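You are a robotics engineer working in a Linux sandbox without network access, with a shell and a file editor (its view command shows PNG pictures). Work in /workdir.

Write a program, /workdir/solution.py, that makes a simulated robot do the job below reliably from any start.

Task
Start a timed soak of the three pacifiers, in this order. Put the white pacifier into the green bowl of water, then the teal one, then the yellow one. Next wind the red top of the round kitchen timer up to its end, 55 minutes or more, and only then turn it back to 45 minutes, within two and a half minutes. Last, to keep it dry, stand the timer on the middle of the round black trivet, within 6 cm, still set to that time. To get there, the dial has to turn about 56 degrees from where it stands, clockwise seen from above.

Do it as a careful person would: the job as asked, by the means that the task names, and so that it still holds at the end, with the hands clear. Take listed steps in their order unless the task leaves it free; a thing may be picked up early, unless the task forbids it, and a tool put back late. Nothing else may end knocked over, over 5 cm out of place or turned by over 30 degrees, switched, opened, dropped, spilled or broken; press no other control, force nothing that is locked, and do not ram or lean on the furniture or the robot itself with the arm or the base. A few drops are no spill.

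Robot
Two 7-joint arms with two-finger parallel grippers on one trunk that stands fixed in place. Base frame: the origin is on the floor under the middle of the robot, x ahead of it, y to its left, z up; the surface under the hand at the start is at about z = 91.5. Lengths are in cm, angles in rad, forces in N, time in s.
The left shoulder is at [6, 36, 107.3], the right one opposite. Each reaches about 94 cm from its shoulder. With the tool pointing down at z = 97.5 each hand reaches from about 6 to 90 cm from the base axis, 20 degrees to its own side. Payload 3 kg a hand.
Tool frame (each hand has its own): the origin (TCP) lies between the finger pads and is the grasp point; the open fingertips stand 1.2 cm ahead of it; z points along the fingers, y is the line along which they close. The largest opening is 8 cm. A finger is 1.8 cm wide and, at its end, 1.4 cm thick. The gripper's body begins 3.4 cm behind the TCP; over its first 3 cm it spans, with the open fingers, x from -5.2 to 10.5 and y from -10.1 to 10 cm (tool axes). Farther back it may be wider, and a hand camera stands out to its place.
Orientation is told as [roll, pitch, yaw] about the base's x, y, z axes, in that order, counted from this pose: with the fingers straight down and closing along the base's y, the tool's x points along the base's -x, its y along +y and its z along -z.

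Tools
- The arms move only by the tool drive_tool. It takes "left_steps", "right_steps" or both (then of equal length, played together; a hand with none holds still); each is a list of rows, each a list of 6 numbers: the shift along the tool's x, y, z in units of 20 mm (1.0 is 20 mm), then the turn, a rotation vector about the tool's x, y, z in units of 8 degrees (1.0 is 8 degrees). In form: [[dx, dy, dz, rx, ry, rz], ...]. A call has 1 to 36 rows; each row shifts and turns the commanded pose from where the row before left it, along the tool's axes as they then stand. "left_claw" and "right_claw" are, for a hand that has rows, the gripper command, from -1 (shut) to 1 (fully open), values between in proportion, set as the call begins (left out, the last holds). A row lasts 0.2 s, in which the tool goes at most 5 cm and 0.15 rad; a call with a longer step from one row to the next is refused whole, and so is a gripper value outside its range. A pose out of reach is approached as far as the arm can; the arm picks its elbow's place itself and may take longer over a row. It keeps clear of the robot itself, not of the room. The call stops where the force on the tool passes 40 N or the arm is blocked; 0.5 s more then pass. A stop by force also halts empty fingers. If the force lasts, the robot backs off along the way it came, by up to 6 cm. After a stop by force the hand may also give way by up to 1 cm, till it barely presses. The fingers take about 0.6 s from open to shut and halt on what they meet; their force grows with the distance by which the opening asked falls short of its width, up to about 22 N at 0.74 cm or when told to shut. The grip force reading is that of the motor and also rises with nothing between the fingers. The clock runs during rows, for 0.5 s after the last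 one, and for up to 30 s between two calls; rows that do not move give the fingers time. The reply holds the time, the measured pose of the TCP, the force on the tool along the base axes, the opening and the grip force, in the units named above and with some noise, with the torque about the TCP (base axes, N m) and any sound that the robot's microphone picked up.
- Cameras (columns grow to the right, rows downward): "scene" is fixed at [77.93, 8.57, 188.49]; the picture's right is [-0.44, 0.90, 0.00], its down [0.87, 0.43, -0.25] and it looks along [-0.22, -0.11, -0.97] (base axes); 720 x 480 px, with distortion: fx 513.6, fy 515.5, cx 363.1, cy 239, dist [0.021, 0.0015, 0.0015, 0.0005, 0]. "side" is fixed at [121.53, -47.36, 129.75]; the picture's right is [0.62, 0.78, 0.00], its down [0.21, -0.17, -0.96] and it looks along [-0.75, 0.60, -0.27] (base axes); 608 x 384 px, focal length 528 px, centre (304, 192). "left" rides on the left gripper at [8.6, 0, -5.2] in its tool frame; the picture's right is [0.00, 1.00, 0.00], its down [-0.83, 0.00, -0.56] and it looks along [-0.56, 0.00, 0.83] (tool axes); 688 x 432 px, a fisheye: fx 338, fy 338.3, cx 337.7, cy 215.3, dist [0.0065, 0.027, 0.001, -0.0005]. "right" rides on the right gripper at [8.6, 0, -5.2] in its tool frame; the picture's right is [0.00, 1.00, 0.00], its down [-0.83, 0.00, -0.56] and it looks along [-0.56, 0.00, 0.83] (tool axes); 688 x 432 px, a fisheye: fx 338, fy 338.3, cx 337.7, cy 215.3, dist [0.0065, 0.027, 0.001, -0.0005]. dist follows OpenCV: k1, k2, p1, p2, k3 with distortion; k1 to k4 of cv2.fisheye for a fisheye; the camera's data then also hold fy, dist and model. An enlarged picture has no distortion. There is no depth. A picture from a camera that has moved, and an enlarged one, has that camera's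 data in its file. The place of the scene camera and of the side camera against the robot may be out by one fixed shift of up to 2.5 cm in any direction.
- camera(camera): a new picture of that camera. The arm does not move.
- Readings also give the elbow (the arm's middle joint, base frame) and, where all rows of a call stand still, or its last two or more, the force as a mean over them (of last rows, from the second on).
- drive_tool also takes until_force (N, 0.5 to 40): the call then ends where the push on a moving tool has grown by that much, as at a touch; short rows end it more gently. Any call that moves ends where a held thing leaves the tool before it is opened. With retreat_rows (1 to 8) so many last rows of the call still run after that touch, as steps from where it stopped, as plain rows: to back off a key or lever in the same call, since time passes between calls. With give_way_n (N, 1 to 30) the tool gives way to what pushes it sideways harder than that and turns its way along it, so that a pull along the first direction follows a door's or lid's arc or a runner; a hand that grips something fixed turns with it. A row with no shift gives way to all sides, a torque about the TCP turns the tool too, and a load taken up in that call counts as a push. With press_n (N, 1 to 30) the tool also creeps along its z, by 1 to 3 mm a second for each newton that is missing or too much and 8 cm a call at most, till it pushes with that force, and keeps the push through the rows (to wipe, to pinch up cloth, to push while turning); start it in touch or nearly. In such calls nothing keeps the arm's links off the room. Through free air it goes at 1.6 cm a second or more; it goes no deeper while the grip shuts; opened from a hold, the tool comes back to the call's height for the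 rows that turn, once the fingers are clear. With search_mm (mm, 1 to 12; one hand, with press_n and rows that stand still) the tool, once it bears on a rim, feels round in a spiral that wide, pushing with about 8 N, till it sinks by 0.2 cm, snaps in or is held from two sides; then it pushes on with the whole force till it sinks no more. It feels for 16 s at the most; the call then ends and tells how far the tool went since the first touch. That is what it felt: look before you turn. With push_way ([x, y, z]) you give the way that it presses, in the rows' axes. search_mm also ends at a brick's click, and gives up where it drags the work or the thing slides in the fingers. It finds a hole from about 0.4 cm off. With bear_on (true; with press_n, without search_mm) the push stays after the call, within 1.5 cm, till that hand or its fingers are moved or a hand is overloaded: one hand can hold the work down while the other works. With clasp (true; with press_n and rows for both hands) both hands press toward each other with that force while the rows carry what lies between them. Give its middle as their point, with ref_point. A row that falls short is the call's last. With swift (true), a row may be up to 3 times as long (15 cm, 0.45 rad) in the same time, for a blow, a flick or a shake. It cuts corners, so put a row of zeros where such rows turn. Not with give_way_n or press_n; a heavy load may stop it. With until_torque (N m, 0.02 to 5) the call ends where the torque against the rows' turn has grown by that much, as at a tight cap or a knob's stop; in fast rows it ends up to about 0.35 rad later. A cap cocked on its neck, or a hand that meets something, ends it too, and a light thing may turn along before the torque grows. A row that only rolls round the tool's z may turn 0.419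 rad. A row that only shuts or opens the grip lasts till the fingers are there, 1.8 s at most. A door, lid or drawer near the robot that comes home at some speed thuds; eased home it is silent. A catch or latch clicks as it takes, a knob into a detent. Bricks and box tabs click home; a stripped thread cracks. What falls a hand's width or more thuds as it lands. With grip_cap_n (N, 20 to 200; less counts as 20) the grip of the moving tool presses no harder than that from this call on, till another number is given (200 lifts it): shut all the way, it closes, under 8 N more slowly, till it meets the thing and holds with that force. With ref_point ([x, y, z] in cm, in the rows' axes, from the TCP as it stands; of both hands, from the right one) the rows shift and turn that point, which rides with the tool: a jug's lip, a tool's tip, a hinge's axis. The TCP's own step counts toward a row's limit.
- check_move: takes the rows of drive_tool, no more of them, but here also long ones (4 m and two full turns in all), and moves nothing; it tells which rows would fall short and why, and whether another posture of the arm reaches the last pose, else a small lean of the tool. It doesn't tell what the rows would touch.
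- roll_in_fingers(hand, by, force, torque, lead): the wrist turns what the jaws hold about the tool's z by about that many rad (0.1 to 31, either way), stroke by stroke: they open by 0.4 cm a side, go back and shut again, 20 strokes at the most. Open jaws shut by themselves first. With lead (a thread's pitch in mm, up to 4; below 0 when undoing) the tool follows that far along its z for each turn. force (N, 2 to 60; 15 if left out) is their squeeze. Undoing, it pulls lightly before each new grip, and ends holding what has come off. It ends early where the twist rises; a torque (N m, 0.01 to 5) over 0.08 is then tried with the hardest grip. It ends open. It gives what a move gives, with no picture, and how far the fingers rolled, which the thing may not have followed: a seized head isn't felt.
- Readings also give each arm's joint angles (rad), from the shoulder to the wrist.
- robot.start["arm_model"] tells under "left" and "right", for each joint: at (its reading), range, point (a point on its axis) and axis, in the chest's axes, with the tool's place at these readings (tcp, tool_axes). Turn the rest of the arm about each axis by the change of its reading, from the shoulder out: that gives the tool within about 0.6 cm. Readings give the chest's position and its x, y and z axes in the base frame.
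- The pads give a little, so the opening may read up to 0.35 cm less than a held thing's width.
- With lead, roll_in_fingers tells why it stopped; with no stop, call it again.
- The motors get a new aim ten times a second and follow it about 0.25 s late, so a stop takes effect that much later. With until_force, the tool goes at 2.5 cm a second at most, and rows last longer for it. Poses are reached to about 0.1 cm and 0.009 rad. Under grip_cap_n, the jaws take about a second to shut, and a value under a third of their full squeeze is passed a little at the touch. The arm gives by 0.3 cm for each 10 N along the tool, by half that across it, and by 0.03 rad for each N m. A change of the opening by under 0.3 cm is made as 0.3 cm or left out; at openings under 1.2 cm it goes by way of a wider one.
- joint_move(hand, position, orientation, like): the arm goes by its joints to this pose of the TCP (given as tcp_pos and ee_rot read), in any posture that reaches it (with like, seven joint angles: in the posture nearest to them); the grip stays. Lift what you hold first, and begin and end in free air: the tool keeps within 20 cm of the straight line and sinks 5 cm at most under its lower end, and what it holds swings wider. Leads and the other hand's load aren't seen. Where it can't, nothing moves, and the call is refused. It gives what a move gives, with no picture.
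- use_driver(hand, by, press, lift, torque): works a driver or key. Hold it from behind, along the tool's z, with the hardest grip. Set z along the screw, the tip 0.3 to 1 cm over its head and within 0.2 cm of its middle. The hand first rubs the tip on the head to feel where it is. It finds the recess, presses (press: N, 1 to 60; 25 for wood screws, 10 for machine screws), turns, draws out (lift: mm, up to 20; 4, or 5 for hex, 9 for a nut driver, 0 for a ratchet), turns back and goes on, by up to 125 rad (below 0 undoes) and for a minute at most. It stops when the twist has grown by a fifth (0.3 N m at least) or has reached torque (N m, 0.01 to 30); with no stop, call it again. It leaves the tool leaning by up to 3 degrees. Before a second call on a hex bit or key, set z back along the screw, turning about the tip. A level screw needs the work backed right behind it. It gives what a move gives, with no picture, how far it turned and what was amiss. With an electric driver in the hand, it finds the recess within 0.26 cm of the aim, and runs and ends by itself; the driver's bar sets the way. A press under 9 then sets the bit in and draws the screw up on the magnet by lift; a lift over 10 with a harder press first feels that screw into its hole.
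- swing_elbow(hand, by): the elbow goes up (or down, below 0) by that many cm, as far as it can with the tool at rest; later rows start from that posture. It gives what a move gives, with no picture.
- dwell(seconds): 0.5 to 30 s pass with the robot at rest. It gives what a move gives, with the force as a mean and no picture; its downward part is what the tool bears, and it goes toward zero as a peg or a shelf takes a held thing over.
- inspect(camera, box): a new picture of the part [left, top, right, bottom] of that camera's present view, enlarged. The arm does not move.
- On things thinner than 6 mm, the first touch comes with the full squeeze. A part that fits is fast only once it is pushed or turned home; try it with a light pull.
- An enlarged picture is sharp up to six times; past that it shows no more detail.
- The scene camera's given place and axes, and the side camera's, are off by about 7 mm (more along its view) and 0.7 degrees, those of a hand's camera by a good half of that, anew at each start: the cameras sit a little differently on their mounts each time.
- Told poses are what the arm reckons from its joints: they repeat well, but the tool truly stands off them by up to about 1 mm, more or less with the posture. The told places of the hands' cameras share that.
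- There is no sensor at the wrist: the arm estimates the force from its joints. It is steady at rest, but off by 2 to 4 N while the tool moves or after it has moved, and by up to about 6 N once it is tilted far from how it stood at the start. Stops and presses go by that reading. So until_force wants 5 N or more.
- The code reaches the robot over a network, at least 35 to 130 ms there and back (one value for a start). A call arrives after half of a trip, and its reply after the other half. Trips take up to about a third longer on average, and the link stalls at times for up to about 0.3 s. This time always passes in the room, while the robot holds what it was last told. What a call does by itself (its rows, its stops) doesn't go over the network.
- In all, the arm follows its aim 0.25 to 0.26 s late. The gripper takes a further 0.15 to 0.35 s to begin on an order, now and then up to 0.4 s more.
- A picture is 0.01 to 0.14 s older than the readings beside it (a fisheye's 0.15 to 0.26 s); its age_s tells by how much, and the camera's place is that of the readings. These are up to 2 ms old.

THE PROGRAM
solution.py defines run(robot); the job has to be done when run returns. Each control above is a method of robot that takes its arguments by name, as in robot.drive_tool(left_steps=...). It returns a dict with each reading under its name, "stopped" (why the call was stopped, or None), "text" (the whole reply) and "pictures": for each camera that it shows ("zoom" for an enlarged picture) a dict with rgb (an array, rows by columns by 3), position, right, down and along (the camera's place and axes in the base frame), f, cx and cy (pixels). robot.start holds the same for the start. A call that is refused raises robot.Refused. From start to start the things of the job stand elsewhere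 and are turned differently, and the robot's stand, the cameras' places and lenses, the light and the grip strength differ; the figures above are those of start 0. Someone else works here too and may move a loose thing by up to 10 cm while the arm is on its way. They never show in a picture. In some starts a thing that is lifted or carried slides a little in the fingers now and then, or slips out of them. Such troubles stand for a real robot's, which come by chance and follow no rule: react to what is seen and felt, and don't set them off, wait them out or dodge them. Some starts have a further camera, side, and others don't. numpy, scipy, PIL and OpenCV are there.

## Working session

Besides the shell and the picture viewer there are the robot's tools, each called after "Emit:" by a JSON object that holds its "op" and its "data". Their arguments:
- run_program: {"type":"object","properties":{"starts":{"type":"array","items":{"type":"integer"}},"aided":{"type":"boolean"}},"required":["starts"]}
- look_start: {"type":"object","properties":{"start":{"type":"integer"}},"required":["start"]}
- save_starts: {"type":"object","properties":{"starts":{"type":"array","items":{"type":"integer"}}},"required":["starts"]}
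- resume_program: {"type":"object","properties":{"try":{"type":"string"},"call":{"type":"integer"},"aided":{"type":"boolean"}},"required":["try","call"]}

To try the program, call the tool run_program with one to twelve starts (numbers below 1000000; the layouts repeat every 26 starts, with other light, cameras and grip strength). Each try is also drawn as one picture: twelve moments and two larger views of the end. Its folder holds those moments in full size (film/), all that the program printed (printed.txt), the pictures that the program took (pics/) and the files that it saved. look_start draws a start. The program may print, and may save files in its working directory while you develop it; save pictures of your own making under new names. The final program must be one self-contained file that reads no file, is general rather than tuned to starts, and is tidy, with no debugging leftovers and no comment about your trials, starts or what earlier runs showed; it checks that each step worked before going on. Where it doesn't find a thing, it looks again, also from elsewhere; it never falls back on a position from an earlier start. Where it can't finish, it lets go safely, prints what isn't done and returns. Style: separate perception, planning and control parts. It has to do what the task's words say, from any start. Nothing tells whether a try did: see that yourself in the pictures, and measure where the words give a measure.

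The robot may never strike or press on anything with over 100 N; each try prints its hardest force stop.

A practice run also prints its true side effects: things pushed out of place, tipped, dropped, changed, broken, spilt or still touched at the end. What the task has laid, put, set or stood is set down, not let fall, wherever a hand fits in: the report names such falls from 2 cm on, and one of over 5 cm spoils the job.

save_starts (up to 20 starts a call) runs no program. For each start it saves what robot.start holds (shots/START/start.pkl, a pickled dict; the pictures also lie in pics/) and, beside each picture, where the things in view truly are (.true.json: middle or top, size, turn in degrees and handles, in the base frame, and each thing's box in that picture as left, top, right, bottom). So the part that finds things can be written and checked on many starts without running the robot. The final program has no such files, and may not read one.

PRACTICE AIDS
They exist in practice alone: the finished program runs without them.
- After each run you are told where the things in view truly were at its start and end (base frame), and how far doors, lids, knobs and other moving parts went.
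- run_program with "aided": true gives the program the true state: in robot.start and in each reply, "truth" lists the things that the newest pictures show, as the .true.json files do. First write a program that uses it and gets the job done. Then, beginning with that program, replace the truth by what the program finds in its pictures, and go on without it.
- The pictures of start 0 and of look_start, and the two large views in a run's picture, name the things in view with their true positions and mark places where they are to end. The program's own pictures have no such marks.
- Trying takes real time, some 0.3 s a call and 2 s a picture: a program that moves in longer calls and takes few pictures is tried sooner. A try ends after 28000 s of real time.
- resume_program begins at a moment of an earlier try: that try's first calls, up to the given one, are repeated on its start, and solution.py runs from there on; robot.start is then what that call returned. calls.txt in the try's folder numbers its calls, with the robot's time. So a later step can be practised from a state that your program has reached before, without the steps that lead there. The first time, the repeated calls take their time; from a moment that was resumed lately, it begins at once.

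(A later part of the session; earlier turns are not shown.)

Emit:
{"op": "run_program", "data": {"starts": [3003,3004,3005,3006,3007,3008,3009,3010,3011,3012,3013,3014]}}

```text
start 3003: the program ran to its end; ended at 154 s after 105 calls; force stops 0; side effects: none; picture: runs/033_start3003/film.png
truly, at the start (base frame, cm): pacifier middle [65.0, -13.4, 93.5], turned 0.0 degrees; cereal bowl middle [76.4, -13.1, 94.3], turned 92.0 degrees; pacifier middle [81.0, 1.6, 93.5], turned 0.0 degrees; pacifier middle [63.0, -23.4, 93.5], turned 0.0 degrees; dial middle [68.0, 2.0, 96.3], turned to 289.3 degrees (shut 0.0, open 355.0); kitchen timer middle [68.0, 2.0, 93.2], turned 0.0 degrees; trivet top [68.0, 21.0, 93.3], turned 0.0 degrees; bottle teat middle [70.5, 37.0, 105.1], turned 0.0 degrees; trivet middle [68.0, 21.0, 92.4], turned 0.0 degrees; muffin box lid middle [80.1, -47.0, 98.4], turned to -0.0 degrees (shut 0.0, open 150.0); muffin middle [74.0, -48.6, 95.4]; baby bottle middle [70.5, 37.0, 97.6], turned 0.0 degrees; muffin middle [89.8, -39.1, 95.4]; muffin middle [85.6, -46.0, 95.4]; muffin box middle [80.0, -47.0, 93.5], turned 59.0 degrees; muffin middle [69.9, -55.5, 95.4]
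truly, at the end (base frame, cm): pacifier middle [77.9, -12.0, 94.6], turned -7.0 degrees; cereal bowl middle [76.4, -13.1, 94.3], turned 92.0 degrees; pacifier middle [76.0, -11.6, 94.5], turned -38.0 degrees; pacifier middle [77.1, -15.7, 95.1], turned 14.0 degrees; dial middle [67.9, 20.8, 98.1], turned to 274.0 degrees (shut 0.0, open 355.0); kitchen timer middle [67.9, 20.8, 95.0], turned 15.0 degrees; trivet top [68.0, 21.0, 93.3], turned 0.0 degrees; bottle teat middle [70.5, 37.0, 105.1], turned 0.0 degrees; paper towel middle [51.2, -54.5, 91.6], its own corners [[39.0, -51.0, 91.5], [53.4, -67.0, 91.5], [63.4, -58.0, 91.7], [49.0, -42.0, 91.5]], 100% lying open; baby bottle middle [70.5, 37.0, 97.6], turned 0.0 degrees; muffin middle [69.9, -55.5, 95.4]; trivet middle [68.0, 21.0, 92.4], turned 0.0 degrees
truly, parts that move: dial turns from 0 (shut) to 355 (open) degrees: 289.3 at the start, 274 to 343.5 on the way, 274 at the end; muffin box lid turns from 0 (shut) to 150 (open) degrees: -0 at the start, -0 to -0 on the way, -0 at the end
done: put the white pacifier into the bowl
done: put the teal pacifier into the bowl
done: put the yellow pacifier into the bowl
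done: set the timer
done: stand the timer on the trivet

start 3004: the program ran to its end; ended at 168 s after 126 calls; force stops 0; side effects: none; picture: runs/033_start3004/film.png
truly, at the start (base frame, cm): pacifier middle [60.0, -13.4, 93.5], turned 0.0 degrees; cereal bowl middle [83.4, -16.1, 94.3], turned -67.0 degrees; pacifier middle [76.0, 1.6, 93.5], turned 0.0 degrees; pacifier middle [58.0, -23.4, 93.5], turned 0.0 degrees; dial middle [63.0, 2.0, 96.3], turned to 289.3 degrees (shut 0.0, open 355.0); kitchen timer middle [63.0, 2.0, 93.2], turned 0.0 degrees; trivet top [63.0, 21.0, 93.3], turned 0.0 degrees; bottle teat middle [65.5, 37.0, 105.1], turned 0.0 degrees; baby bottle middle [65.5, 37.0, 97.6], turned 0.0 degrees; trivet middle [63.0, 21.0, 92.4], turned 0.0 degrees; walnut middle [79.2, 18.5, 93.0], turned -180.0 degrees; cookie middle [80.1, 33.8, 94.4], turned 120.0 degrees; nut tub lid middle [84.5, 17.0, 96.4], turned 20.0 degrees; cookie middle [80.1, 33.8, 93.4], turned -120.0 degrees; walnut middle [80.2, 15.6, 93.0], turned -6.0 degrees; walnut middle [82.1, 19.5, 93.0], turned 81.0 degrees
truly, at the end (base frame, cm): pacifier middle [84.3, -13.8, 94.3], turned -4.0 degrees; cereal bowl middle [83.4, -16.1, 94.3], turned -66.0 degrees; pacifier middle [82.8, -16.4, 94.7], turned -24.0 degrees; pacifier middle [86.3, -15.4, 94.5], turned -6.0 degrees; dial middle [63.0, 21.0, 98.1], turned to 272.0 degrees (shut 0.0, open 355.0); kitchen timer middle [63.0, 21.0, 95.0], turned 11.0 degrees; trivet top [63.0, 21.0, 93.3], turned 0.0 degrees; bottle teat middle [65.5, 37.0, 105.1], turned 0.0 degrees; paper towel middle [46.2, -54.5, 91.6], its own corners [[34.0, -51.0, 91.5], [48.4, -67.0, 91.5], [58.4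, -58.0, 91.7], [44.0, -42.0, 91.5]], 100% lying open; baby bottle middle [65.5, 37.0, 97.6], turned 0.0 degrees; muffin middle [64.9, -55.5, 95.4]; muffin middle [69.0, -48.6, 95.4]; trivet middle [63.0, 21.0, 92.4], turned 0.0 degrees; muffin box lid middle [75.1, -47.0, 98.4], turned to -0.0 degrees (shut 0.0, open 150.0)
truly, parts that move: dial turns from 0 (shut) to 355 (open) degrees: 289.3 at the start, 272 to 345.9 on the way, 272 at the end; muffin box lid turns from 0 (shut) to 150 (open) degrees: -0 at the start, -0 to -0 on the way, -0 at the end
done: put the white pacifier into the bowl
done: put the teal pacifier into the bowl
done: put the yellow pacifier into the bowl
done: set the timer
done: stand the timer on the trivet

start 3005: the program ran to its end; ended at 156 s after 118 calls; force stops 0; side effects: none; picture: runs/033_start3005/film.png
truly, at the start (base frame, cm): pacifier middle [60.0, -8.4, 93.5], turned 0.0 degrees; cereal bowl middle [71.9, -7.4, 94.3], turned 178.0 degrees; pacifier middle [76.0, 6.6, 93.5], turned 0.0 degrees; pacifier middle [58.0, -18.4, 93.5], turned 0.0 degrees; dial middle [63.0, 7.0, 96.3], turned to 289.3 degrees (shut 0.0, open 355.0); kitchen timer middle [63.0, 7.0, 93.2], turned 0.0 degrees; trivet top [63.0, 26.0, 93.3], turned 0.0 degrees; bottle teat middle [65.5, 42.0, 105.1], turned 0.0 degrees; muffin box lid middle [75.1, -42.0, 98.4], turned to -0.0 degrees (shut 0.0, open 150.0); muffin middle [69.0, -43.6, 95.4]; trivet middle [63.0, 26.0, 92.4], turned 0.0 degrees; baby bottle middle [65.5, 42.0, 97.6], turned 0.0 degrees; muffin middle [64.9, -50.5, 95.4]; muffin box middle [75.0, -42.0, 93.5], turned 59.0 degrees; muffin middle [80.6, -41.0, 95.4]; muffin middle [76.4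, -48.0, 95.4]
truly, at the end (base frame, cm): pacifier middle [70.7, -6.0, 94.4], turned -23.0 degrees; cereal bowl middle [71.9, -7.4, 94.3], turned 178.0 degrees; pacifier middle [75.0, -5.9, 94.4], turned -51.0 degrees; pacifier middle [73.3, -9.4, 94.5], turned 4.0 degrees; dial middle [63.0, 25.8, 98.1], turned to 271.1 degrees (shut 0.0, open 355.0); kitchen timer middle [63.0, 25.8, 95.0], turned 18.0 degrees; trivet top [63.0, 26.0, 93.3], turned 0.0 degrees; bottle teat middle [65.5, 42.0, 105.1], turned 0.0 degrees; paper towel middle [46.2, -49.5, 91.6], its own corners [[34.0, -46.0, 91.5], [48.4, -62.0, 91.5], [58.4, -53.0, 91.7], [44.0, -37.0, 91.5]], 100% lying open; baby bottle middle [65.5, 42.0, 97.6], turned 0.0 degrees; muffin middle [64.9, -50.5, 95.4]; trivet middle [63.0, 26.0, 92.4], turned 0.0 degrees; muffin middle [69.0, -43.6, 95.4]; muffin box lid middle [75.1, -42.0, 98.4], turned to -0.0 degrees (shut 0.0, open 150.0)
truly, parts that move: dial turns from 0 (shut) to 355 (open) degrees: 289.3 at the start, 271.1 to 352.8 on the way, 271.1 at the end; muffin box lid turns from 0 (shut) to 150 (open) degrees: -0 at the start, -0 to -0 on the way, -0 at the end
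done: put the white pacifier into the bowl
done: put the teal pacifier into the bowl
done: put the yellow pacifier into the bowl
done: set the timer
done: stand the timer on the trivet

start 3006: the program ran to its end; ended at 149 s after 106 calls; force stops 0; side effects: none; picture: runs/033_start3006/film.png
truly, at the start (base frame, cm): pacifier middle [65.0, -8.4, 93.5], turned 0.0 degrees; cereal bowl middle [90.0, -8.8, 94.3], turned 106.0 degrees; pacifier middle [81.0, 6.6, 93.5], turned 0.0 degrees; pacifier middle [63.0, -18.4, 93.5], turned 0.0 degrees; dial middle [68.0, 7.0, 96.3], turned to 289.3 degrees (shut 0.0, open 355.0); kitchen timer middle [68.0, 7.0, 93.2], turned 0.0 degrees; trivet top [68.0, 26.0, 93.3], turned 0.0 degrees; trivet middle [68.0, 26.0, 92.4], turned 0.0 degrees; bottle teat middle [70.5, 42.0, 105.1], turned 0.0 degrees; baby bottle middle [70.5, 42.0, 97.6], turned 0.0 degrees; muffin box lid middle [80.1, -42.0, 98.4], turned to -0.0 degrees (shut 0.0, open 150.0); muffin middle [74.0, -43.6, 95.4]; muffin middle [89.8, -34.1, 95.4]; muffin middle [85.6, -41.0, 95.4]; muffin box middle [80.0, -42.0, 93.5], turned 59.0 degrees; muffin middle [69.9, -50.5, 95.4]
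truly, at the end (base frame, cm): pacifier middle [87.8, -6.9, 94.4], turned -3.0 degrees; cereal bowl middle [90.0, -8.8, 94.3], turned 106.0 degrees; pacifier middle [89.9, -11.2, 94.7], turned -3.0 degrees; pacifier middle [91.5, -7.6, 94.5], turned 3.0 degrees; dial middle [68.2, 25.8, 98.1], turned to 271.4 degrees (shut 0.0, open 355.0); kitchen timer middle [68.2, 25.8, 95.0], turned 16.0 degrees; trivet top [68.0, 26.0, 93.3], turned 0.0 degrees; bottle teat middle [70.5, 42.0, 105.1], turned 0.0 degrees; paper towel middle [51.2, -49.5, 91.6], its own corners [[39.0, -46.0, 91.5], [53.4, -62.0, 91.5], [63.4, -53.0, 91.7], [49.0, -37.0, 91.5]], 100% lying open; baby bottle middle [70.5, 42.0, 97.6], turned 0.0 degrees; muffin middle [69.9, -50.5, 95.4]; trivet middle [68.0, 26.0, 92.4], turned 0.0 degrees; muffin middle [74.0, -43.6, 95.4]
truly, parts that move: dial turns from 0 (shut) to 355 (open) degrees: 289.3 at the start, 271.4 to 343.6 on the way, 271.4 at the end; muffin box lid turns from 0 (shut) to 150 (open) degrees: -0 at the start, -0 to -0 on the way, -0 at the end
done: put the white pacifier into the bowl
done: put the teal pacifier into the bowl
done: put the yellow pacifier into the bowl
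done: set the timer
done: stand the timer on the trivet

start 3007: the program ran to its end; ended at 178 s after 134 calls; force stops 0; side effects: none; picture: runs/033_start3007/film.png
truly, at the start (base frame, cm): pacifier middle [70.0, -18.4, 93.5], turned 0.0 degrees; cereal bowl middle [84.8, -21.6, 94.3], turned -107.0 degrees; pacifier middle [86.0, -3.4, 93.5], turned 0.0 degrees; pacifier middle [68.0, -28.4, 93.5], turned 0.0 degrees; dial middle [73.0, -3.0, 96.3], turned to 289.3 degrees (shut 0.0, open 355.0); kitchen timer middle [73.0, -3.0, 93.2], turned 0.0 degrees; trivet top [73.0, 16.0, 93.3], turned 0.0 degrees; bottle teat middle [75.5, 32.0, 105.1], turned 0.0 degrees; baby bottle middle [75.5, 32.0, 97.6], turned 0.0 degrees; trivet middle [73.0, 16.0, 92.4], turned 0.0 degrees; cookie middle [90.1, 28.8, 94.4], turned 120.0 degrees; walnut middle [89.2, 13.5, 93.0], turned -180.0 degrees; cookie middle [90.1, 28.8, 93.4], turned -120.0 degrees; cookie middle [90.1, 28.8, 92.4], turned 0.0 degrees; walnut middle [90.2, 10.6, 93.0], turned -6.0 degrees; cookie middle [88.7, 36.5, 94.4], turned -120.0 degrees
truly, at the end (base frame, cm): pacifier middle [84.0, -20.4, 94.4], turned -4.0 degrees; cereal bowl middle [84.8, -21.6, 94.3], turned -107.0 degrees; pacifier middle [87.6, -20.8, 94.4], turned -37.0 degrees; pacifier middle [84.5, -23.5, 94.6], turned 1.0 degrees; dial middle [73.0, 15.8, 98.1], turned to 271.0 degrees (shut 0.0, open 355.0); kitchen timer middle [73.0, 15.8, 95.0], turned 11.0 degrees; trivet top [73.0, 16.0, 93.3], turned 0.0 degrees; bottle teat middle [75.5, 32.0, 105.1], turned 0.0 degrees; paper towel middle [56.2, -59.5, 91.6], its own corners [[44.0, -56.0, 91.5], [58.4, -72.0, 91.5], [68.4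, -63.0, 91.7], [54.0, -47.0, 91.5]], 100% lying open; baby bottle middle [75.5, 32.0, 97.6], turned 0.0 degrees
truly, parts that move: dial turns from 0 (shut) to 355 (open) degrees: 289.3 at the start, 271 to 346.7 on the way, 271 at the end; muffin box lid turns from 0 (shut) to 150 (open) degrees: -0 at the start, -0 to -0 on the way, -0 at the end
done: put the white pacifier into the bowl
done: put the teal pacifier into the bowl
done: put the yellow pacifier into the bowl
done: set the timer
done: stand the timer on the trivet

start 3008: the program ran to its end; ended at 153 s after 112 calls; force stops 0; side effects: none; picture: runs/033_start3008/film.png
truly, at the start (base frame, cm): pacifier middle [65.0, -13.4, 93.5], turned 0.0 degrees; cereal bowl middle [84.4, -15.1, 94.3], turned 107.0 degrees; pacifier middle [81.0, 1.6, 93.5], turned 0.0 degrees; pacifier middle [63.0, -23.4, 93.5], turned 0.0 degrees; dial middle [68.0, 2.0, 96.3], turned to 289.3 degrees (shut 0.0, open 355.0); kitchen timer middle [68.0, 2.0, 93.2], turned 0.0 degrees; trivet top [68.0, 21.0, 93.3], turned 0.0 degrees; bottle teat middle [70.5, 37.0, 105.1], turned 0.0 degrees; trivet middle [68.0, 21.0, 92.4], turned 0.0 degrees; paper towel middle [51.2, -54.5, 91.6], its own corners [[39.0, -51.0, 91.5], [53.4, -67.0, 91.5], [63.4, -58.0, 91.7], [49.0, -42.0, 91.5]], 100% lying open; baby bottle middle [70.5, 37.0, 97.6], turned 0.0 degrees; muffin middle [74.0, -48.6, 95.4]; muffin middle [69.9, -55.5, 95.4]
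truly, at the end (base frame, cm): pacifier middle [83.9, -13.1, 94.4], turned -29.0 degrees; cereal bowl middle [84.4, -15.1, 94.3], turned 107.0 degrees; pacifier middle [87.9, -14.2, 94.4], turned -67.0 degrees; pacifier middle [83.1, -17.1, 94.7], turned 10.0 degrees; dial middle [67.9, 20.7, 98.1], turned to 273.1 degrees (shut 0.0, open 355.0); kitchen timer middle [67.9, 20.7, 95.0], turned 13.0 degrees; trivet top [68.0, 21.0, 93.3], turned 0.0 degrees; bottle teat middle [70.5, 37.0, 105.1], turned 0.0 degrees; paper towel middle [51.2, -54.5, 91.6], its own corners [[39.0, -51.0, 91.5], [53.4, -67.0, 91.5], [63.4, -58.0, 91.7], [49.0, -42.0, 91.5]], 100% lying open; baby bottle middle [70.5, 37.0, 97.6], turned 0.0 degrees; muffin middle [69.9, -55.5, 95.4]; trivet middle [68.0, 21.0, 92.4], turned 0.0 degrees
truly, parts that move: dial turns from 0 (shut) to 355 (open) degrees: 289.3 at the start, 273.1 to 345 on the way, 273.1 at the end; muffin box lid turns from 0 (shut) to 150 (open) degrees: -0 at the start, -0 to -0 on the way, -0 at the end
done: put the white pacifier into the bowl
done: put the teal pacifier into the bowl
done: put the yellow pacifier into the bowl
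done: set the timer
done: stand the timer on the trivet

start 3009: the program ran to its end; ended at 161 s after 121 calls; force stops 0; side effects: none; picture: runs/033_start3009/film.png
truly, at the start (base frame, cm): pacifier middle [60.0, -8.4, 93.5], turned 0.0 degrees; cereal bowl middle [83.2, -6.4, 94.3], turned 173.0 degrees; pacifier middle [76.0, 6.6, 93.5], turned 0.0 degrees; pacifier middle [58.0, -18.4, 93.5], turned 0.0 degrees; dial middle [63.0, 7.0, 96.3], turned to 289.3 degrees (shut 0.0, open 355.0); kitchen timer middle [63.0, 7.0, 93.2], turned 0.0 degrees; trivet top [63.0, 26.0, 93.3], turned 0.0 degrees; bottle teat middle [65.5, 42.0, 105.1], turned 0.0 degrees; trivet middle [63.0, 26.0, 92.4], turned 0.0 degrees; baby bottle middle [65.5, 42.0, 97.6], turned 0.0 degrees; walnut middle [79.2, 23.5, 93.0], turned -180.0 degrees; cookie middle [80.1, 38.8, 94.4], turned 120.0 degrees; walnut middle [80.2, 20.6, 93.0], turned -6.0 degrees; cookie middle [80.1, 38.8, 93.4], turned -120.0 degrees; nut tub lid middle [84.5, 22.0, 96.4], turned 20.0 degrees; walnut middle [82.1, 24.5, 93.0], turned 81.0 degrees
truly, at the end (base frame, cm): pacifier middle [81.2, -5.7, 94.4], turned -15.0 degrees; cereal bowl middle [83.2, -6.4, 94.3], turned 173.0 degrees; pacifier middle [85.0, -8.1, 94.7], turned -13.0 degrees; pacifier middle [83.3, -3.6, 94.4], turned 0.0 degrees; dial middle [63.0, 25.8, 98.1], turned to 270.0 degrees (shut 0.0, open 355.0); kitchen timer middle [63.0, 25.8, 95.0], turned 16.0 degrees; trivet top [63.0, 26.0, 93.3], turned 0.0 degrees; bottle teat middle [65.5, 42.0, 105.1], turned 0.0 degrees; paper towel middle [46.2, -49.5, 91.6], its own corners [[34.0, -46.0, 91.5], [48.4, -62.0, 91.5], [58.4, -53.0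, 91.7], [44.0, -37.0, 91.5]], 100% lying open; baby bottle middle [65.5, 42.0, 97.6], turned 0.0 degrees; muffin middle [64.9, -50.5, 95.4]; trivet middle [63.0, 26.0, 92.4], turned 0.0 degrees; muffin middle [69.0, -43.6, 95.4]; muffin box lid middle [75.1, -42.0, 98.4], turned to -0.0 degrees (shut 0.0, open 150.0)
truly, parts that move: dial turns from 0 (shut) to 355 (open) degrees: 289.3 at the start, 270 to 351.4 on the way, 270 at the end; muffin box lid turns from 0 (shut) to 150 (open) degrees: -0 at the start, -0 to -0 on the way, -0 at the end
done: put the white pacifier into the bowl
done: put the teal pacifier into the bowl
done: put the yellow pacifier into the bowl
done: set the timer
done: stand the timer on the trivet

start 3010: the program ran to its end; ended at 149 s after 104 calls; force stops 0; side effects: none; picture: runs/033_start3010/film.png
truly, at the start (base frame, cm): pacifier middle [60.0, -8.4, 93.5], turned 0.0 degrees; cereal bowl middle [74.0, -10.3, 94.3], turned -163.0 degrees; pacifier middle [76.0, 6.6, 93.5], turned 0.0 degrees; pacifier middle [58.0, -18.4, 93.5], turned 0.0 degrees; dial middle [63.0, 7.0, 96.3], turned to 289.3 degrees (shut 0.0, open 355.0); kitchen timer middle [63.0, 7.0, 93.2], turned 0.0 degrees; trivet top [63.0, 26.0, 93.3], turned 0.0 degrees; bottle teat middle [65.5, 42.0, 105.1], turned 0.0 degrees; trivet middle [63.0, 26.0, 92.4], turned 0.0 degrees; muffin box lid middle [75.1, -42.0, 98.4], turned to -0.0 degrees (shut 0.0, open 150.0); muffin middle [69.0, -43.6, 95.4]; baby bottle middle [65.5, 42.0, 97.6], turned 0.0 degrees; muffin middle [84.8, -34.1, 95.4]; muffin middle [80.6, -41.0, 95.4]; muffin box middle [75.0, -42.0, 93.5], turned 59.0 degrees; muffin middle [64.9,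 -50.5, 95.4]
truly, at the end (base frame, cm): pacifier middle [72.8, -9.0, 94.4], turned -19.0 degrees; cereal bowl middle [74.0, -10.1, 94.3], turned -162.0 degrees; pacifier middle [76.4, -7.9, 94.4], turned -32.0 degrees; pacifier middle [75.0, -12.4, 94.9], turned 19.0 degrees; dial middle [63.2, 25.8, 98.1], turned to 272.7 degrees (shut 0.0, open 355.0); kitchen timer middle [63.2, 25.8, 95.0], turned 18.0 degrees; trivet top [63.0, 26.0, 93.3], turned 0.0 degrees; bottle teat middle [65.5, 42.0, 105.1], turned 0.0 degrees; paper towel middle [46.2, -49.5, 91.6], its own corners [[34.0, -46.0, 91.5], [48.4, -62.0, 91.5], [58.4, -53.0, 91.7], [44.0, -37.0, 91.5]], 100% lying open; baby bottle middle [65.5, 42.0, 97.6], turned 0.0 degrees; muffin middle [64.9, -50.5, 95.4]; trivet middle [63.0, 26.0, 92.4], turned 0.0 degrees; muffin middle [69.0, -43.6, 95.4]; muffin box lid middle [75.1, -42.0, 98.4], turned to -0.0 degrees (shut 0.0, open 150.0)
truly, parts that move: dial turns from 0 (shut) to 355 (open) degrees: 289.3 at the start, 272.7 to 347.4 on the way, 272.7 at the end; muffin box lid turns from 0 (shut) to 150 (open) degrees: -0 at the start, -0 to -0 on the way, -0 at the end
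done: put the white pacifier into the bowl
done: put the teal pacifier into the bowl
done: put the yellow pacifier into the bowl
done: set the timer
done: stand the timer on the trivet

start 3011: the program ran to its end; ended at 152 s after 104 calls; force stops 0; side effects: none; picture: runs/033_start3011/film.png
truly, at the start (base frame, cm): pacifier middle [65.0, -8.4, 93.5], turned 0.0 degrees; cereal bowl middle [92.4, -12.2, 94.3], turned 100.0 degrees; pacifier middle [81.0, 6.6, 93.5], turned 0.0 degrees; pacifier middle [63.0, -18.4, 93.5], turned 0.0 degrees; dial middle [68.0, 7.0, 96.3], turned to 289.3 degrees (shut 0.0, open 355.0); kitchen timer middle [68.0, 7.0, 93.2], turned 0.0 degrees; trivet top [68.0, 26.0, 93.3], turned 0.0 degrees; bottle teat middle [70.5, 42.0, 105.1], turned 0.0 degrees; trivet middle [68.0, 26.0, 92.4], turned 0.0 degrees; baby bottle middle [70.5, 42.0, 97.6], turned 0.0 degrees; walnut middle [84.2, 23.5, 93.0], turned -180.0 degrees; walnut middle [85.2, 20.6, 93.0], turned -6.0 degrees; nut tub lid middle [89.5, 22.0, 96.4], turned 20.0 degrees; walnut middle [87.1, 24.5, 93.0], turned 81.0 degrees; cookie middle [85.1, 38.8, 94.4], turned 120.0 degrees; walnut middle [86.4, 17.5, 93.0], turned -9.0 degrees
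truly, at the end (base frame, cm): pacifier middle [90.1, -12.1, 94.4], turned -6.0 degrees; cereal bowl middle [92.4, -12.2, 94.3], turned 100.0 degrees; pacifier middle [91.3, -9.6, 94.4], turned -30.0 degrees; pacifier middle [92.9, -14.1, 94.4], turned 5.0 degrees; dial middle [67.9, 25.8, 98.1], turned to 270.7 degrees (shut 0.0, open 355.0); kitchen timer middle [67.9, 25.8, 95.0], turned 14.0 degrees; trivet top [68.0, 26.0, 93.3], turned 0.0 degrees; bottle teat middle [70.5, 42.0, 105.1], turned 0.0 degrees; paper towel middle [51.2, -49.5, 91.6], its own corners [[39.0, -46.0, 91.5], [53.4, -62.0, 91.5], [63.4, -53.0, 91.7], [49.0, -37.0, 91.5]], 100% lying open; baby bottle middle [70.5, 42.0, 97.6], turned 0.0 degrees; muffin middle [69.9, -50.5, 95.4]; trivet middle [68.0, 26.0, 92.4], turned 0.0 degrees; muffin middle [74.0, -43.6, 95.4]
truly, parts that move: dial turns from 0 (shut) to 355 (open) degrees: 289.3 at the start, 270.7 to 346.2 on the way, 270.7 at the end; muffin box lid turns from 0 (shut) to 150 (open) degrees: -0 at the start, -0 to -0 on the way, -0 at the end
done: put the white pacifier into the bowl
done: put the teal pacifier into the bowl
done: put the yellow pacifier into the bowl
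done: set the timer
done: stand the timer on the trivet

start 3012: the program ran to its end; ended at 152 s after 108 calls; force stops 0; side effects: none; picture: runs/033_start3012/film.png
truly, at the start (base frame, cm): pacifier middle [65.0, -13.4, 93.5], turned 0.0 degrees; cereal bowl middle [91.9, -13.5, 94.3], turned 108.0 degrees; pacifier middle [81.0, 1.6, 93.5], turned 0.0 degrees; pacifier middle [63.0, -23.4, 93.5], turned 0.0 degrees; dial middle [68.0, 2.0, 96.3], turned to 289.3 degrees (shut 0.0, open 355.0); kitchen timer middle [68.0, 2.0, 93.2], turned 0.0 degrees; trivet top [68.0, 21.0, 93.3], turned 0.0 degrees; bottle teat middle [70.5, 37.0, 105.1], turned 0.0 degrees; trivet middle [68.0, 21.0, 92.4], turned 0.0 degrees; baby bottle middle [70.5, 37.0, 97.6], turned 0.0 degrees; walnut middle [84.2, 18.5, 93.0], turned -180.0 degrees; walnut middle [85.2, 15.6, 93.0], turned -6.0 degrees; nut tub lid middle [89.5, 17.0, 96.4], turned 20.0 degrees; walnut middle [87.1, 19.5, 93.0], turned 81.0 degrees; walnut middle [86.4, 12.5, 93.0], turned -9.0 degrees; cookie middle [85.1, 33.8, 94.4], turned 120.0 degrees
truly, at the end (base frame, cm): pacifier middle [89.4, -14.0, 94.7], turned 12.0 degrees; cereal bowl middle [91.9, -13.5, 94.3], turned 108.0 degrees; pacifier middle [94.2, -11.7, 94.6], turned 6.0 degrees; pacifier middle [92.2, -15.5, 94.6], turned 5.0 degrees; dial middle [68.1, 21.0, 98.1], turned to 272.4 degrees (shut 0.0, open 355.0); kitchen timer middle [68.1, 21.0, 95.0], turned 15.0 degrees; trivet top [68.0, 21.0, 93.3], turned 0.0 degrees; bottle teat middle [70.5, 37.0, 105.1], turned 0.0 degrees; paper towel middle [51.2, -54.5, 91.6], its own corners [[39.0, -51.0, 91.5], [53.4, -67.0, 91.5], [63.4, -58.0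, 91.7], [49.0, -42.0, 91.5]], 100% lying open; baby bottle middle [70.5, 37.0, 97.6], turned 0.0 degrees; muffin middle [69.9, -55.5, 95.4]; trivet middle [68.0, 21.0, 92.4], turned 0.0 degrees; muffin middle [74.0, -48.6, 95.4]
truly, parts that move: dial turns from 0 (shut) to 355 (open) degrees: 289.3 at the start, 272.4 to 342.8 on the way, 272.4 at the end; muffin box lid turns from 0 (shut) to 150 (open) degrees: -0 at the start, -0 to -0 on the way, -0 at the end
done: put the white pacifier into the bowl
done: put the teal pacifier into the bowl
done: put the yellow pacifier into the bowl
done: set the timer
done: stand the timer on the trivet

start 3013: the program ran to its end; ended at 150 s after 104 calls; force stops 0; side effects: none; picture: runs/033_start3013/film.png
truly, at the start (base frame, cm): pacifier middle [70.0, -13.4, 93.5], turned 0.0 degrees; cereal bowl middle [90.2, -13.8, 94.3], turned -119.0 degrees; pacifier middle [86.0, 1.6, 93.5], turned 0.0 degrees; pacifier middle [68.0, -23.4, 93.5], turned 0.0 degrees; dial middle [73.0, 2.0, 96.3], turned to 289.3 degrees (shut 0.0, open 355.0); kitchen timer middle [73.0, 2.0, 93.2], turned 0.0 degrees; trivet top [73.0, 21.0, 93.3], turned 0.0 degrees; muffin middle [79.0, -48.6, 95.4]; muffin box lid middle [85.1, -47.0, 98.4], turned to -0.0 degrees (shut 0.0, open 150.0); paper towel middle [56.2, -54.5, 91.6], its own corners [[44.0, -51.0, 91.5], [58.4, -67.0, 91.5], [68.4, -58.0, 91.7], [54.0, -42.0, 91.5]], 100% lying open; muffin middle [74.9, -55.5, 95.4]; bottle teat middle [75.5, 37.0, 105.1], turned 0.0 degrees; trivet middle [73.0, 21.0, 92.4], turned 0.0 degrees; muffin box middle [85.0, -47.0, 93.5], turned 59.0 degrees
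truly, at the end (base frame, cm): pacifier middle [89.2, -15.5, 94.4], turned -41.0 degrees; cereal bowl middle [90.2, -13.8, 94.3], turned -119.0 degrees; pacifier middle [90.3, -11.0, 94.4], turned -15.0 degrees; pacifier middle [87.4, -12.9, 94.6], turned 18.0 degrees; dial middle [73.0, 20.7, 98.1], turned to 272.2 degrees (shut 0.0, open 355.0); kitchen timer middle [73.0, 20.7, 95.0], turned 13.0 degrees; trivet top [73.0, 21.0, 93.3], turned 0.0 degrees; paper towel middle [56.2, -54.5, 91.6], its own corners [[44.0, -51.0, 91.5], [58.4, -67.0, 91.5], [68.4, -58.0, 91.7], [54.0, -42.0, 91.5]], 100% lying open; bottle teat middle [75.5, 37.0, 105.1], turned 0.0 degrees; baby bottle middle [75.5, 37.0, 97.6], turned 0.0 degrees
truly, parts that move: dial turns from 0 (shut) to 355 (open) degrees: 289.3 at the start, 272.2 to 343.7 on the way, 272.2 at the end; muffin box lid turns from 0 (shut) to 150 (open) degrees: -0 at the start, -0 to -0 on the way, -0 at the end
done: put the white pacifier into the bowl
done: put the teal pacifier into the bowl
done: put the yellow pacifier into the bowl
done: set the timer
done: stand the timer on the trivet

start 3014: the program ran to its end; ended at 170 s after 131 calls; force stops 0; side effects: none; picture: runs/033_start3014/film.png
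truly, at the start (base frame, cm): pacifier middle [65.0, -13.4, 93.5], turned 0.0 degrees; cereal bowl middle [82.8, -18.0, 94.3], turned -89.0 degrees; pacifier middle [81.0, 1.6, 93.5], turned 0.0 degrees; pacifier middle [63.0, -23.4, 93.5], turned 0.0 degrees; dial middle [68.0, 2.0, 96.3], turned to 289.3 degrees (shut 0.0, open 355.0); kitchen timer middle [68.0, 2.0, 93.2], turned 0.0 degrees; trivet top [68.0, 21.0, 93.3], turned 0.0 degrees; bottle teat middle [70.5, 37.0, 105.1], turned 0.0 degrees; baby bottle middle [70.5, 37.0, 97.6], turned 0.0 degrees; trivet middle [68.0, 21.0, 92.4], turned 0.0 degrees; cookie middle [85.1, 33.8, 94.4], turned 120.0 degrees; walnut middle [84.2, 18.5, 93.0], turned -180.0 degrees; cookie middle [85.1, 33.8, 93.4], turned -120.0 degrees; cookie middle [83.7, 41.5, 94.4], turned -120.0 degrees; cookie middle [85.1, 33.8, 92.4], turned 0.0 degrees; walnut middle [85.2, 15.6, 93.0], turned -6.0 degrees
truly, at the end (base frame, cm): pacifier middle [81.1, -17.0, 94.4], turned 10.0 degrees; cereal bowl middle [82.8, -18.0, 94.3], turned -90.0 degrees; pacifier middle [85.2, -17.6, 94.4], turned -26.0 degrees; pacifier middle [80.1, -20.1, 94.8], turned 22.0 degrees; dial middle [68.0, 21.0, 98.1], turned to 273.6 degrees (shut 0.0, open 355.0); kitchen timer middle [68.0, 21.0, 95.0], turned 14.0 degrees; trivet top [68.0, 21.0, 93.3], turned 0.0 degrees; bottle teat middle [70.5, 37.0, 105.1], turned 0.0 degrees; paper towel middle [51.2, -54.5, 91.6], its own corners [[39.0, -51.0, 91.5], [53.4, -67.0, 91.5], [63.4, -58.0, 91.7], [49.0, -42.0, 91.5]], 100% lying open; baby bottle middle [70.5, 37.0, 97.6], turned 0.0 degrees; muffin middle [69.9, -55.5, 95.4]; trivet middle [68.0, 21.0, 92.4], turned 0.0 degrees
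truly, parts that move: dial turns from 0 (shut) to 355 (open) degrees: 289.3 at the start, 273.6 to 349.1 on the way, 273.6 at the end; muffin box lid turns from 0 (shut) to 150 (open) degrees: -0 at the start, -0 to -0 on the way, -0 at the end
done: put the white pacifier into the bowl
done: put the teal pacifier into the bowl
done: put the yellow pacifier into the bowl
done: set the timer
done: stand the timer on the trivet
```

Emit:
{"op": "run_program", "data": {"starts": [3015,3016,3017,3018,3019,3020,3021]}}

```text
start 3015: the program ran to its end; ended at 159 s after 114 calls; force stops 0; side effects: none; picture: runs/034_start3015/film.png
truly, at the start (base frame, cm): pacifier middle [70.0, -8.4, 93.5], turned 0.0 degrees; cereal bowl middle [94.0, -11.2, 94.3], turned 176.0 degrees; pacifier middle [86.0, 6.6, 93.5], turned 0.0 degrees; pacifier middle [68.0, -18.4, 93.5], turned 0.0 degrees; dial middle [73.0, 7.0, 96.3], turned to 289.3 degrees (shut 0.0, open 355.0); kitchen timer middle [73.0, 7.0, 93.2], turned 0.0 degrees; trivet top [73.0, 26.0, 93.3], turned 0.0 degrees; bottle teat middle [75.5, 42.0, 105.1], turned 0.0 degrees; trivet middle [73.0, 26.0, 92.4], turned 0.0 degrees; baby bottle middle [75.5, 42.0, 97.6], turned 0.0 degrees
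truly, at the end (base frame, cm): pacifier middle [91.9, -8.3, 94.4], turned 16.0 degrees; cereal bowl middle [94.0, -11.2, 94.3], turned 176.0 degrees; pacifier middle [97.0, -11.4, 94.4], turned -67.0 degrees; pacifier middle [91.5, -13.1, 94.5], turned 7.0 degrees; dial middle [73.1, 25.8, 98.1], turned to 272.2 degrees (shut 0.0, open 355.0); kitchen timer middle [73.1, 25.8, 95.0], turned 13.0 degrees; trivet top [73.0, 26.0, 93.3], turned 0.0 degrees; paper towel middle [56.2, -49.5, 91.6], its own corners [[44.0, -46.0, 91.5], [58.4, -62.0, 91.5], [68.4, -53.0, 91.7], [54.0, -37.0, 91.5]], 100% lying open; bottle teat middle [75.5, 42.0, 105.1], turned 0.0 degrees; baby bottle middle [75.5, 42.0, 97.6], turned 0.0 degrees
truly, parts that move: dial turns from 0 (shut) to 355 (open) degrees: 289.3 at the start, 272.2 to 345.8 on the way, 272.2 at the end; muffin box lid turns from 0 (shut) to 150 (open) degrees: -0 at the start, -0 to -0 on the way, -0 at the end
done: put the white pacifier into the bowl
done: put the teal pacifier into the bowl
done: put the yellow pacifier into the bowl
done: set the timer
done: stand the timer on the trivet

start 3016: the program ran to its end; ended at 145 s after 104 calls; force stops 0; side effects: none; picture: runs/034_start3016/film.png
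truly, at the start (base frame, cm): pacifier middle [65.0, -8.4, 93.5], turned 0.0 degrees; cereal bowl middle [82.4, -9.8, 94.3], turned -125.0 degrees; pacifier middle [81.0, 6.6, 93.5], turned 0.0 degrees; pacifier middle [63.0, -18.4, 93.5], turned 0.0 degrees; dial middle [68.0, 7.0, 96.3], turned to 289.3 degrees (shut 0.0, open 355.0); kitchen timer middle [68.0, 7.0, 93.2], turned 0.0 degrees; trivet top [68.0, 26.0, 93.3], turned 0.0 degrees; bottle teat middle [70.5, 42.0, 105.1], turned 0.0 degrees; trivet middle [68.0, 26.0, 92.4], turned 0.0 degrees; baby bottle middle [70.5, 42.0, 97.6], turned 0.0 degrees; muffin middle [74.0, -43.6, 95.4]; muffin box lid middle [80.1, -42.0, 98.4], turned to -0.0 degrees (shut 0.0, open 150.0); paper towel middle [51.2, -49.5, 91.6], its own corners [[39.0, -46.0, 91.5], [53.4, -62.0, 91.5], [63.4, -53.0, 91.7], [49.0, -37.0, 91.5]], 100% lying open; muffin middle [69.9, -50.5, 95.4]; muffin box middle [80.0, -42.0, 93.5], turned 59.0 degrees; walnut middle [84.2, 23.5, 93.0], turned -180.0 degrees
truly, at the end (base frame, cm): pacifier middle [81.0, -8.3, 94.4], turned -23.0 degrees; cereal bowl middle [82.4, -9.7, 94.3], turned -126.0 degrees; pacifier middle [84.9, -7.4, 94.6], turned -37.0 degrees; pacifier middle [83.1, -11.9, 94.7], turned 6.0 degrees; dial middle [68.1, 25.8, 98.1], turned to 273.3 degrees (shut 0.0, open 355.0); kitchen timer middle [68.1, 25.8, 95.0], turned 16.0 degrees; trivet top [68.0, 26.0, 93.3], turned 0.0 degrees; bottle teat middle [70.5, 42.0, 105.1], turned 0.0 degrees; paper towel middle [51.2, -49.5, 91.6], its own corners [[39.0, -46.0, 91.5], [53.4, -62.0, 91.5], [63.4, -53.0, 91.7], [49.0, -37.0, 91.5]], 100% lying open; baby bottle middle [70.5, 42.0, 97.6], turned 0.0 degrees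; muffin middle [69.9, -50.5, 95.4]; trivet middle [68.0, 26.0, 92.4], turned 0.0 degrees; muffin middle [74.0, -43.6, 95.4]
truly, parts that move: dial turns from 0 (shut) to 355 (open) degrees: 289.3 at the start, 273.3 to 351.6 on the way, 273.3 at the end; muffin box lid turns from 0 (shut) to 150 (open) degrees: -0 at the start, -0 to -0 on the way, -0 at the end
done: put the white pacifier into the bowl
done: put the teal pacifier into the bowl
done: put the yellow pacifier into the bowl
done: set the timer
done: stand the timer on the trivet

start 3017: the program ran to its end; ended at 203 s after 128 calls; force stops 0; side effects: none; picture: runs/034_start3017/film.png
truly, at the start (base frame, cm): pacifier middle [70.0, -18.4, 93.5], turned 0.0 degrees; cereal bowl middle [92.9, -21.6, 94.3], turned 99.0 degrees; pacifier middle [86.0, -3.4, 93.5], turned 0.0 degrees; pacifier middle [68.0, -28.4, 93.5], turned 0.0 degrees; dial middle [73.0, -3.0, 96.3], turned to 289.3 degrees (shut 0.0, open 355.0); kitchen timer middle [73.0, -3.0, 93.2], turned 0.0 degrees; trivet top [73.0, 16.0, 93.3], turned 0.0 degrees; bottle teat middle [75.5, 32.0, 105.1], turned 0.0 degrees; trivet middle [73.0, 16.0, 92.4], turned 0.0 degrees; baby bottle middle [75.5, 32.0, 97.6], turned 0.0 degrees; muffin middle [79.0, -53.6, 95.4]; muffin box lid middle [85.1, -52.0, 98.4], turned to -0.0 degrees (shut 0.0, open 150.0); paper towel middle [56.2, -59.5, 91.6], its own corners [[44.0, -56.0, 91.5], [58.4, -72.0, 91.5], [68.4, -63.0, 91.7], [54.0, -47.0, 91.5]], 100% lying open
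truly, at the end (base frame, cm): pacifier middle [91.5, -23.8, 94.4], turned -4.0 degrees; cereal bowl middle [92.9, -21.6, 94.3], turned 99.0 degrees; pacifier middle [91.4, -20.3, 94.6], turned -9.0 degrees; pacifier middle [95.0, -22.5, 94.6], turned 10.0 degrees; dial middle [73.0, 16.1, 98.1], turned to 268.8 degrees (shut 0.0, open 355.0); kitchen timer middle [73.0, 16.1, 95.0], turned -29.0 degrees; trivet top [73.0, 16.0, 93.3], turned 0.0 degrees; bottle teat middle [75.5, 32.0, 105.1], turned 0.0 degrees; paper towel middle [56.2, -59.5, 91.6], its own corners [[44.0, -56.0, 91.5], [58.4, -72.0, 91.5], [68.4, -63.0, 91.7], [54.0, -47.0, 91.5]], 100% lying open; baby bottle middle [75.5, 32.0, 97.6], turned 0.0 degrees
truly, parts that move: dial turns from 0 (shut) to 355 (open) degrees: 289.3 at the start, 268.8 to 348.2 on the way, 268.8 at the end; muffin box lid turns from 0 (shut) to 150 (open) degrees: -0 at the start, -0 to -0 on the way, -0 at the end
done: put the white pacifier into the bowl
done: put the teal pacifier into the bowl
done: put the yellow pacifier into the bowl
done: set the timer
done: stand the timer on the trivet

start 3018: the program ran to its end; ended at 151 s after 106 calls; force stops 0; side effects: none; picture: runs/034_start3018/film.png
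truly, at the start (base frame, cm): pacifier middle [60.0, -18.4, 93.5], turned 0.0 degrees; cereal bowl middle [82.2, -15.1, 94.3], turned 3.0 degrees; pacifier middle [76.0, -3.4, 93.5], turned 0.0 degrees; pacifier middle [58.0, -28.4, 93.5], turned 0.0 degrees; dial middle [63.0, -3.0, 96.3], turned to 289.3 degrees (shut 0.0, open 355.0); kitchen timer middle [63.0, -3.0, 93.2], turned 0.0 degrees; trivet top [63.0, 16.0, 93.3], turned 0.0 degrees; bottle teat middle [65.5, 32.0, 105.1], turned 0.0 degrees; trivet middle [63.0, 16.0, 92.4], turned 0.0 degrees; baby bottle middle [65.5, 32.0, 97.6], turned 0.0 degrees; walnut middle [79.2, 13.5, 93.0], turned -180.0 degrees; nut tub lid middle [84.5, 12.0, 96.4], turned 20.0 degrees; walnut middle [80.2, 10.6, 93.0], turned -6.0 degrees; walnut middle [82.1, 14.5, 93.0], turned 81.0 degrees; cookie middle [80.1, 28.8, 94.4], turned 120.0 degrees; walnut middle [81.4, 7.5, 93.0], turned -9.0 degrees
truly, at the end (base frame, cm): pacifier middle [81.0, -12.7, 94.4], turned -25.0 degrees; cereal bowl middle [82.2, -15.0, 94.3], turned 3.0 degrees; pacifier middle [85.0, -14.7, 94.4], turned -39.0 degrees; pacifier middle [81.4, -16.9, 94.5], turned 17.0 degrees; dial middle [63.2, 15.8, 98.1], turned to 272.3 degrees (shut 0.0, open 355.0); kitchen timer middle [63.2, 15.8, 95.0], turned 15.0 degrees; trivet top [63.0, 16.0, 93.3], turned 0.0 degrees; bottle teat middle [65.5, 32.0, 105.1], turned 0.0 degrees; baby bottle middle [65.5, 32.0, 97.6], turned 0.0 degrees; paper towel middle [46.2, -59.5, 91.6], its own corners [[34.0, -56.0, 91.5], [48.4, -72.0, 91.5], [58.4, -63.0, 91.7], [44.0, -47.0, 91.5]], 100% lying open; muffin middle [69.0, -53.6, 95.4]; muffin middle [64.9, -60.5, 95.4]; trivet middle [63.0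, 16.0, 92.4], turned 0.0 degrees; muffin box lid middle [75.1, -52.0, 98.4], turned to -0.0 degrees (shut 0.0, open 150.0)
truly, parts that move: dial turns from 0 (shut) to 355 (open) degrees: 289.3 at the start, 272.3 to 345.5 on the way, 272.3 at the end; muffin box lid turns from 0 (shut) to 150 (open) degrees: -0 at the start, -0 to -0 on the way, -0 at the end
done: put the white pacifier into the bowl
done: put the teal pacifier into the bowl
done: put the yellow pacifier into the bowl
done: set the timer
done: stand the timer on the trivet

start 3019: the program ran to its end; ended at 160 s after 116 calls; force stops 0; side effects: none; picture: runs/034_start3019/film.png
truly, at the start (base frame, cm): pacifier middle [65.0, -8.4, 93.5], turned 0.0 degrees; cereal bowl middle [83.1, -8.0, 94.3], turned 148.0 degrees; pacifier middle [81.0, 6.6, 93.5], turned 0.0 degrees; pacifier middle [63.0, -18.4, 93.5], turned 0.0 degrees; dial middle [68.0, 7.0, 96.3], turned to 289.2 degrees (shut 0.0, open 355.0); kitchen timer middle [68.0, 7.0, 93.2], turned 0.0 degrees; trivet top [68.0, 26.0, 93.3], turned 0.0 degrees; bottle teat middle [70.5, 42.0, 105.1], turned 0.0 degrees; baby bottle middle [70.5, 42.0, 97.6], turned 0.0 degrees; muffin box lid middle [80.1, -42.0, 98.4], turned to -0.0 degrees (shut 0.0, open 150.0); muffin middle [74.0, -43.6, 95.4]; trivet middle [68.0, 26.0, 92.4], turned 0.0 degrees; muffin middle [69.9, -50.5, 95.4]; muffin box middle [80.0, -42.0, 93.5], turned 59.0 degrees; muffin middle [85.6, -41.0, 95.4]; muffin middle [81.4, -48.0, 95.4]
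truly, at the end (base frame, cm): pacifier middle [82.8, -8.9, 94.5], turned -22.0 degrees; cereal bowl middle [83.3, -8.3, 94.3], turned 145.0 degrees; pacifier middle [85.8, -9.1, 94.5], turned 37.0 degrees; pacifier middle [84.1, -5.6, 94.6], turned 3.0 degrees; dial middle [68.2, 25.7, 98.1], turned to 270.9 degrees (shut 0.0, open 355.0); kitchen timer middle [68.2, 25.7, 95.0], turned 16.0 degrees; trivet top [68.0, 26.0, 93.3], turned 0.0 degrees; bottle teat middle [70.5, 42.0, 105.1], turned 0.0 degrees; paper towel middle [51.2, -49.5, 91.6], its own corners [[39.0, -46.0, 91.5], [53.4, -62.0, 91.5], [63.4, -53.0, 91.7], [49.0, -37.0, 91.5]], 100% lying open; baby bottle middle [70.5, 42.0, 97.6], turned 0.0 degrees; muffin middle [69.9, -50.5, 95.4]; trivet middle [68.0, 26.0, 92.4], turned 0.0 degrees; muffin middle [74.0, -43.6, 95.4]
truly, parts that move: dial turns from 0 (shut) to 355 (open) degrees: 289.2 at the start, 270.9 to 344.5 on the way, 270.9 at the end; muffin box lid turns from 0 (shut) to 150 (open) degrees: -0 at the start, -0 to -0 on the way, -0 at the end
done: put the white pacifier into the bowl
done: put the teal pacifier into the bowl
done: put the yellow pacifier into the bowl
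done: set the timer
done: stand the timer on the trivet

start 3020: the program ran to its end; ended at 171 s after 124 calls; force stops 0; side effects: none; picture: runs/034_start3020/film.png
truly, at the start (base frame, cm): pacifier middle [60.0, -13.4, 93.5], turned 0.0 degrees; cereal bowl middle [85.9, -13.6, 94.3], turned -7.0 degrees; pacifier middle [76.0, 1.6, 93.5], turned 0.0 degrees; pacifier middle [58.0, -23.4, 93.5], turned 0.0 degrees; dial middle [63.0, 2.0, 96.3], turned to 289.3 degrees (shut 0.0, open 355.0); kitchen timer middle [63.0, 2.0, 93.2], turned 0.0 degrees; trivet top [63.0, 21.0, 93.3], turned 0.0 degrees; bottle teat middle [65.5, 37.0, 105.1], turned 0.0 degrees; trivet middle [63.0, 21.0, 92.4], turned 0.0 degrees; baby bottle middle [65.5, 37.0, 97.6], turned 0.0 degrees; walnut middle [79.2, 18.5, 93.0], turned -180.0 degrees; nut tub lid middle [84.5, 17.0, 96.4], turned 20.0 degrees; walnut middle [80.2, 15.6, 93.0], turned -6.0 degrees; walnut middle [82.1, 19.5, 93.0], turned 81.0 degrees; walnut middle [81.4, 12.5, 93.0], turned -9.0 degrees; cookie middle [80.1, 33.8, 94.4], turned 120.0 degrees
truly, at the end (base frame, cm): pacifier middle [85.2, -13.8, 94.6], turned -36.0 degrees; cereal bowl middle [85.9, -13.7, 94.3], turned -6.0 degrees; pacifier middle [86.3, -10.8, 94.5], turned 9.0 degrees; pacifier middle [87.1, -15.1, 94.5], turned 42.0 degrees; dial middle [63.0, 20.9, 98.1], turned to 271.6 degrees (shut 0.0, open 355.0); kitchen timer middle [63.0, 20.9, 95.0], turned 15.0 degrees; trivet top [63.0, 21.0, 93.3], turned 0.0 degrees; bottle teat middle [65.5, 37.0, 105.1], turned 0.0 degrees; baby bottle middle [65.5, 37.0, 97.6], turned 0.0 degrees; paper towel middle [46.2, -54.5, 91.6], its own corners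 [[34.0, -51.0, 91.5], [48.4, -67.0, 91.5], [58.4, -58.0, 91.7], [44.0, -42.0, 91.5]], 100% lying open; muffin middle [64.9, -55.5, 95.4]; muffin middle [69.0, -48.6, 95.4]; trivet middle [63.0, 21.0, 92.4], turned 0.0 degrees; muffin box lid middle [75.1, -47.0, 98.4], turned to -0.0 degrees (shut 0.0, open 150.0)
truly, parts that move: dial turns from 0 (shut) to 355 (open) degrees: 289.3 at the start, 271.6 to 346.8 on the way, 271.6 at the end; muffin box lid turns from 0 (shut) to 150 (open) degrees: -0 at the start, -0 to -0 on the way, -0 at the end
done: put the white pacifier into the bowl
done: put the teal pacifier into the bowl
done: put the yellow pacifier into the bowl
done: set the timer
done: stand the timer on the trivet

start 3021: the program ran to its end; ended at 154 s after 110 calls; force stops 0; side effects: none; picture: runs/034_start3021/film.png
truly, at the start (base frame, cm): pacifier middle [65.0, -13.4, 93.5], turned 0.0 degrees; cereal bowl middle [84.9, -14.4, 94.3], turned -156.0 degrees; pacifier middle [81.0, 1.6, 93.5], turned 0.0 degrees; pacifier middle [63.0, -23.4, 93.5], turned 0.0 degrees; dial middle [68.0, 2.0, 96.3], turned to 289.3 degrees (shut 0.0, open 355.0); kitchen timer middle [68.0, 2.0, 93.2], turned 0.0 degrees; trivet top [67.3, 16.0, 93.3], turned -176.0 degrees; trivet middle [67.3, 16.0, 92.4], turned -176.0 degrees; muffin middle [74.0, -48.6, 95.4]; muffin box lid middle [80.1, -47.0, 98.4], turned to -0.0 degrees (shut 0.0, open 150.0); bottle teat middle [70.5, 37.0, 105.1], turned 0.0 degrees; muffin middle [69.9, -55.5, 95.4]; paper towel middle [51.2, -54.5, 91.6], its own corners [[39.0, -51.0, 91.5], [53.4, -67.0, 91.5], [63.4, -58.0, 91.7], [49.0, -42.0, 91.5]], 100% lying open; muffin box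 middle [80.0, -47.0, 93.5], turned 59.0 degrees; baby bottle middle [70.5, 37.0, 97.6], turned 0.0 degrees; muffin middle [85.6, -46.0, 95.4]
truly, at the end (base frame, cm): pacifier middle [84.0, -12.3, 94.4], turned -1.0 degrees; cereal bowl middle [84.9, -14.4, 94.3], turned -156.0 degrees; pacifier middle [86.1, -15.1, 94.5], turned -27.0 degrees; pacifier middle [83.5, -14.9, 94.7], turned 3.0 degrees; dial middle [67.4, 16.0, 98.1], turned to 272.6 degrees (shut 0.0, open 355.0); kitchen timer middle [67.4, 16.0, 95.0], turned 10.0 degrees; trivet top [67.3, 16.0, 93.3], turned -176.0 degrees; bottle teat middle [70.5, 37.0, 105.1], turned 0.0 degrees; paper towel middle [51.2, -54.5, 91.6], its own corners [[39.0, -51.0, 91.5], [53.4, -67.0, 91.5], [63.4, -58.0, 91.7], [49.0, -42.0, 91.5]], 100% lying open; baby bottle middle [70.5, 37.0, 97.6], turned 0.0 degrees; muffin middle [69.9, -55.5, 95.4]
truly, parts that move: dial turns from 0 (shut) to 355 (open) degrees: 289.3 at the start, 272.6 to 344.2 on the way, 272.6 at the end; muffin box lid turns from 0 (shut) to 150 (open) degrees: -0 at the start, -0 to -0 on the way, -0 at the end
done: put the white pacifier into the bowl
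done: put the teal pacifier into the bowl
done: put the yellow pacifier into the bowl
done: set the timer
done: stand the timer on the trivet
```

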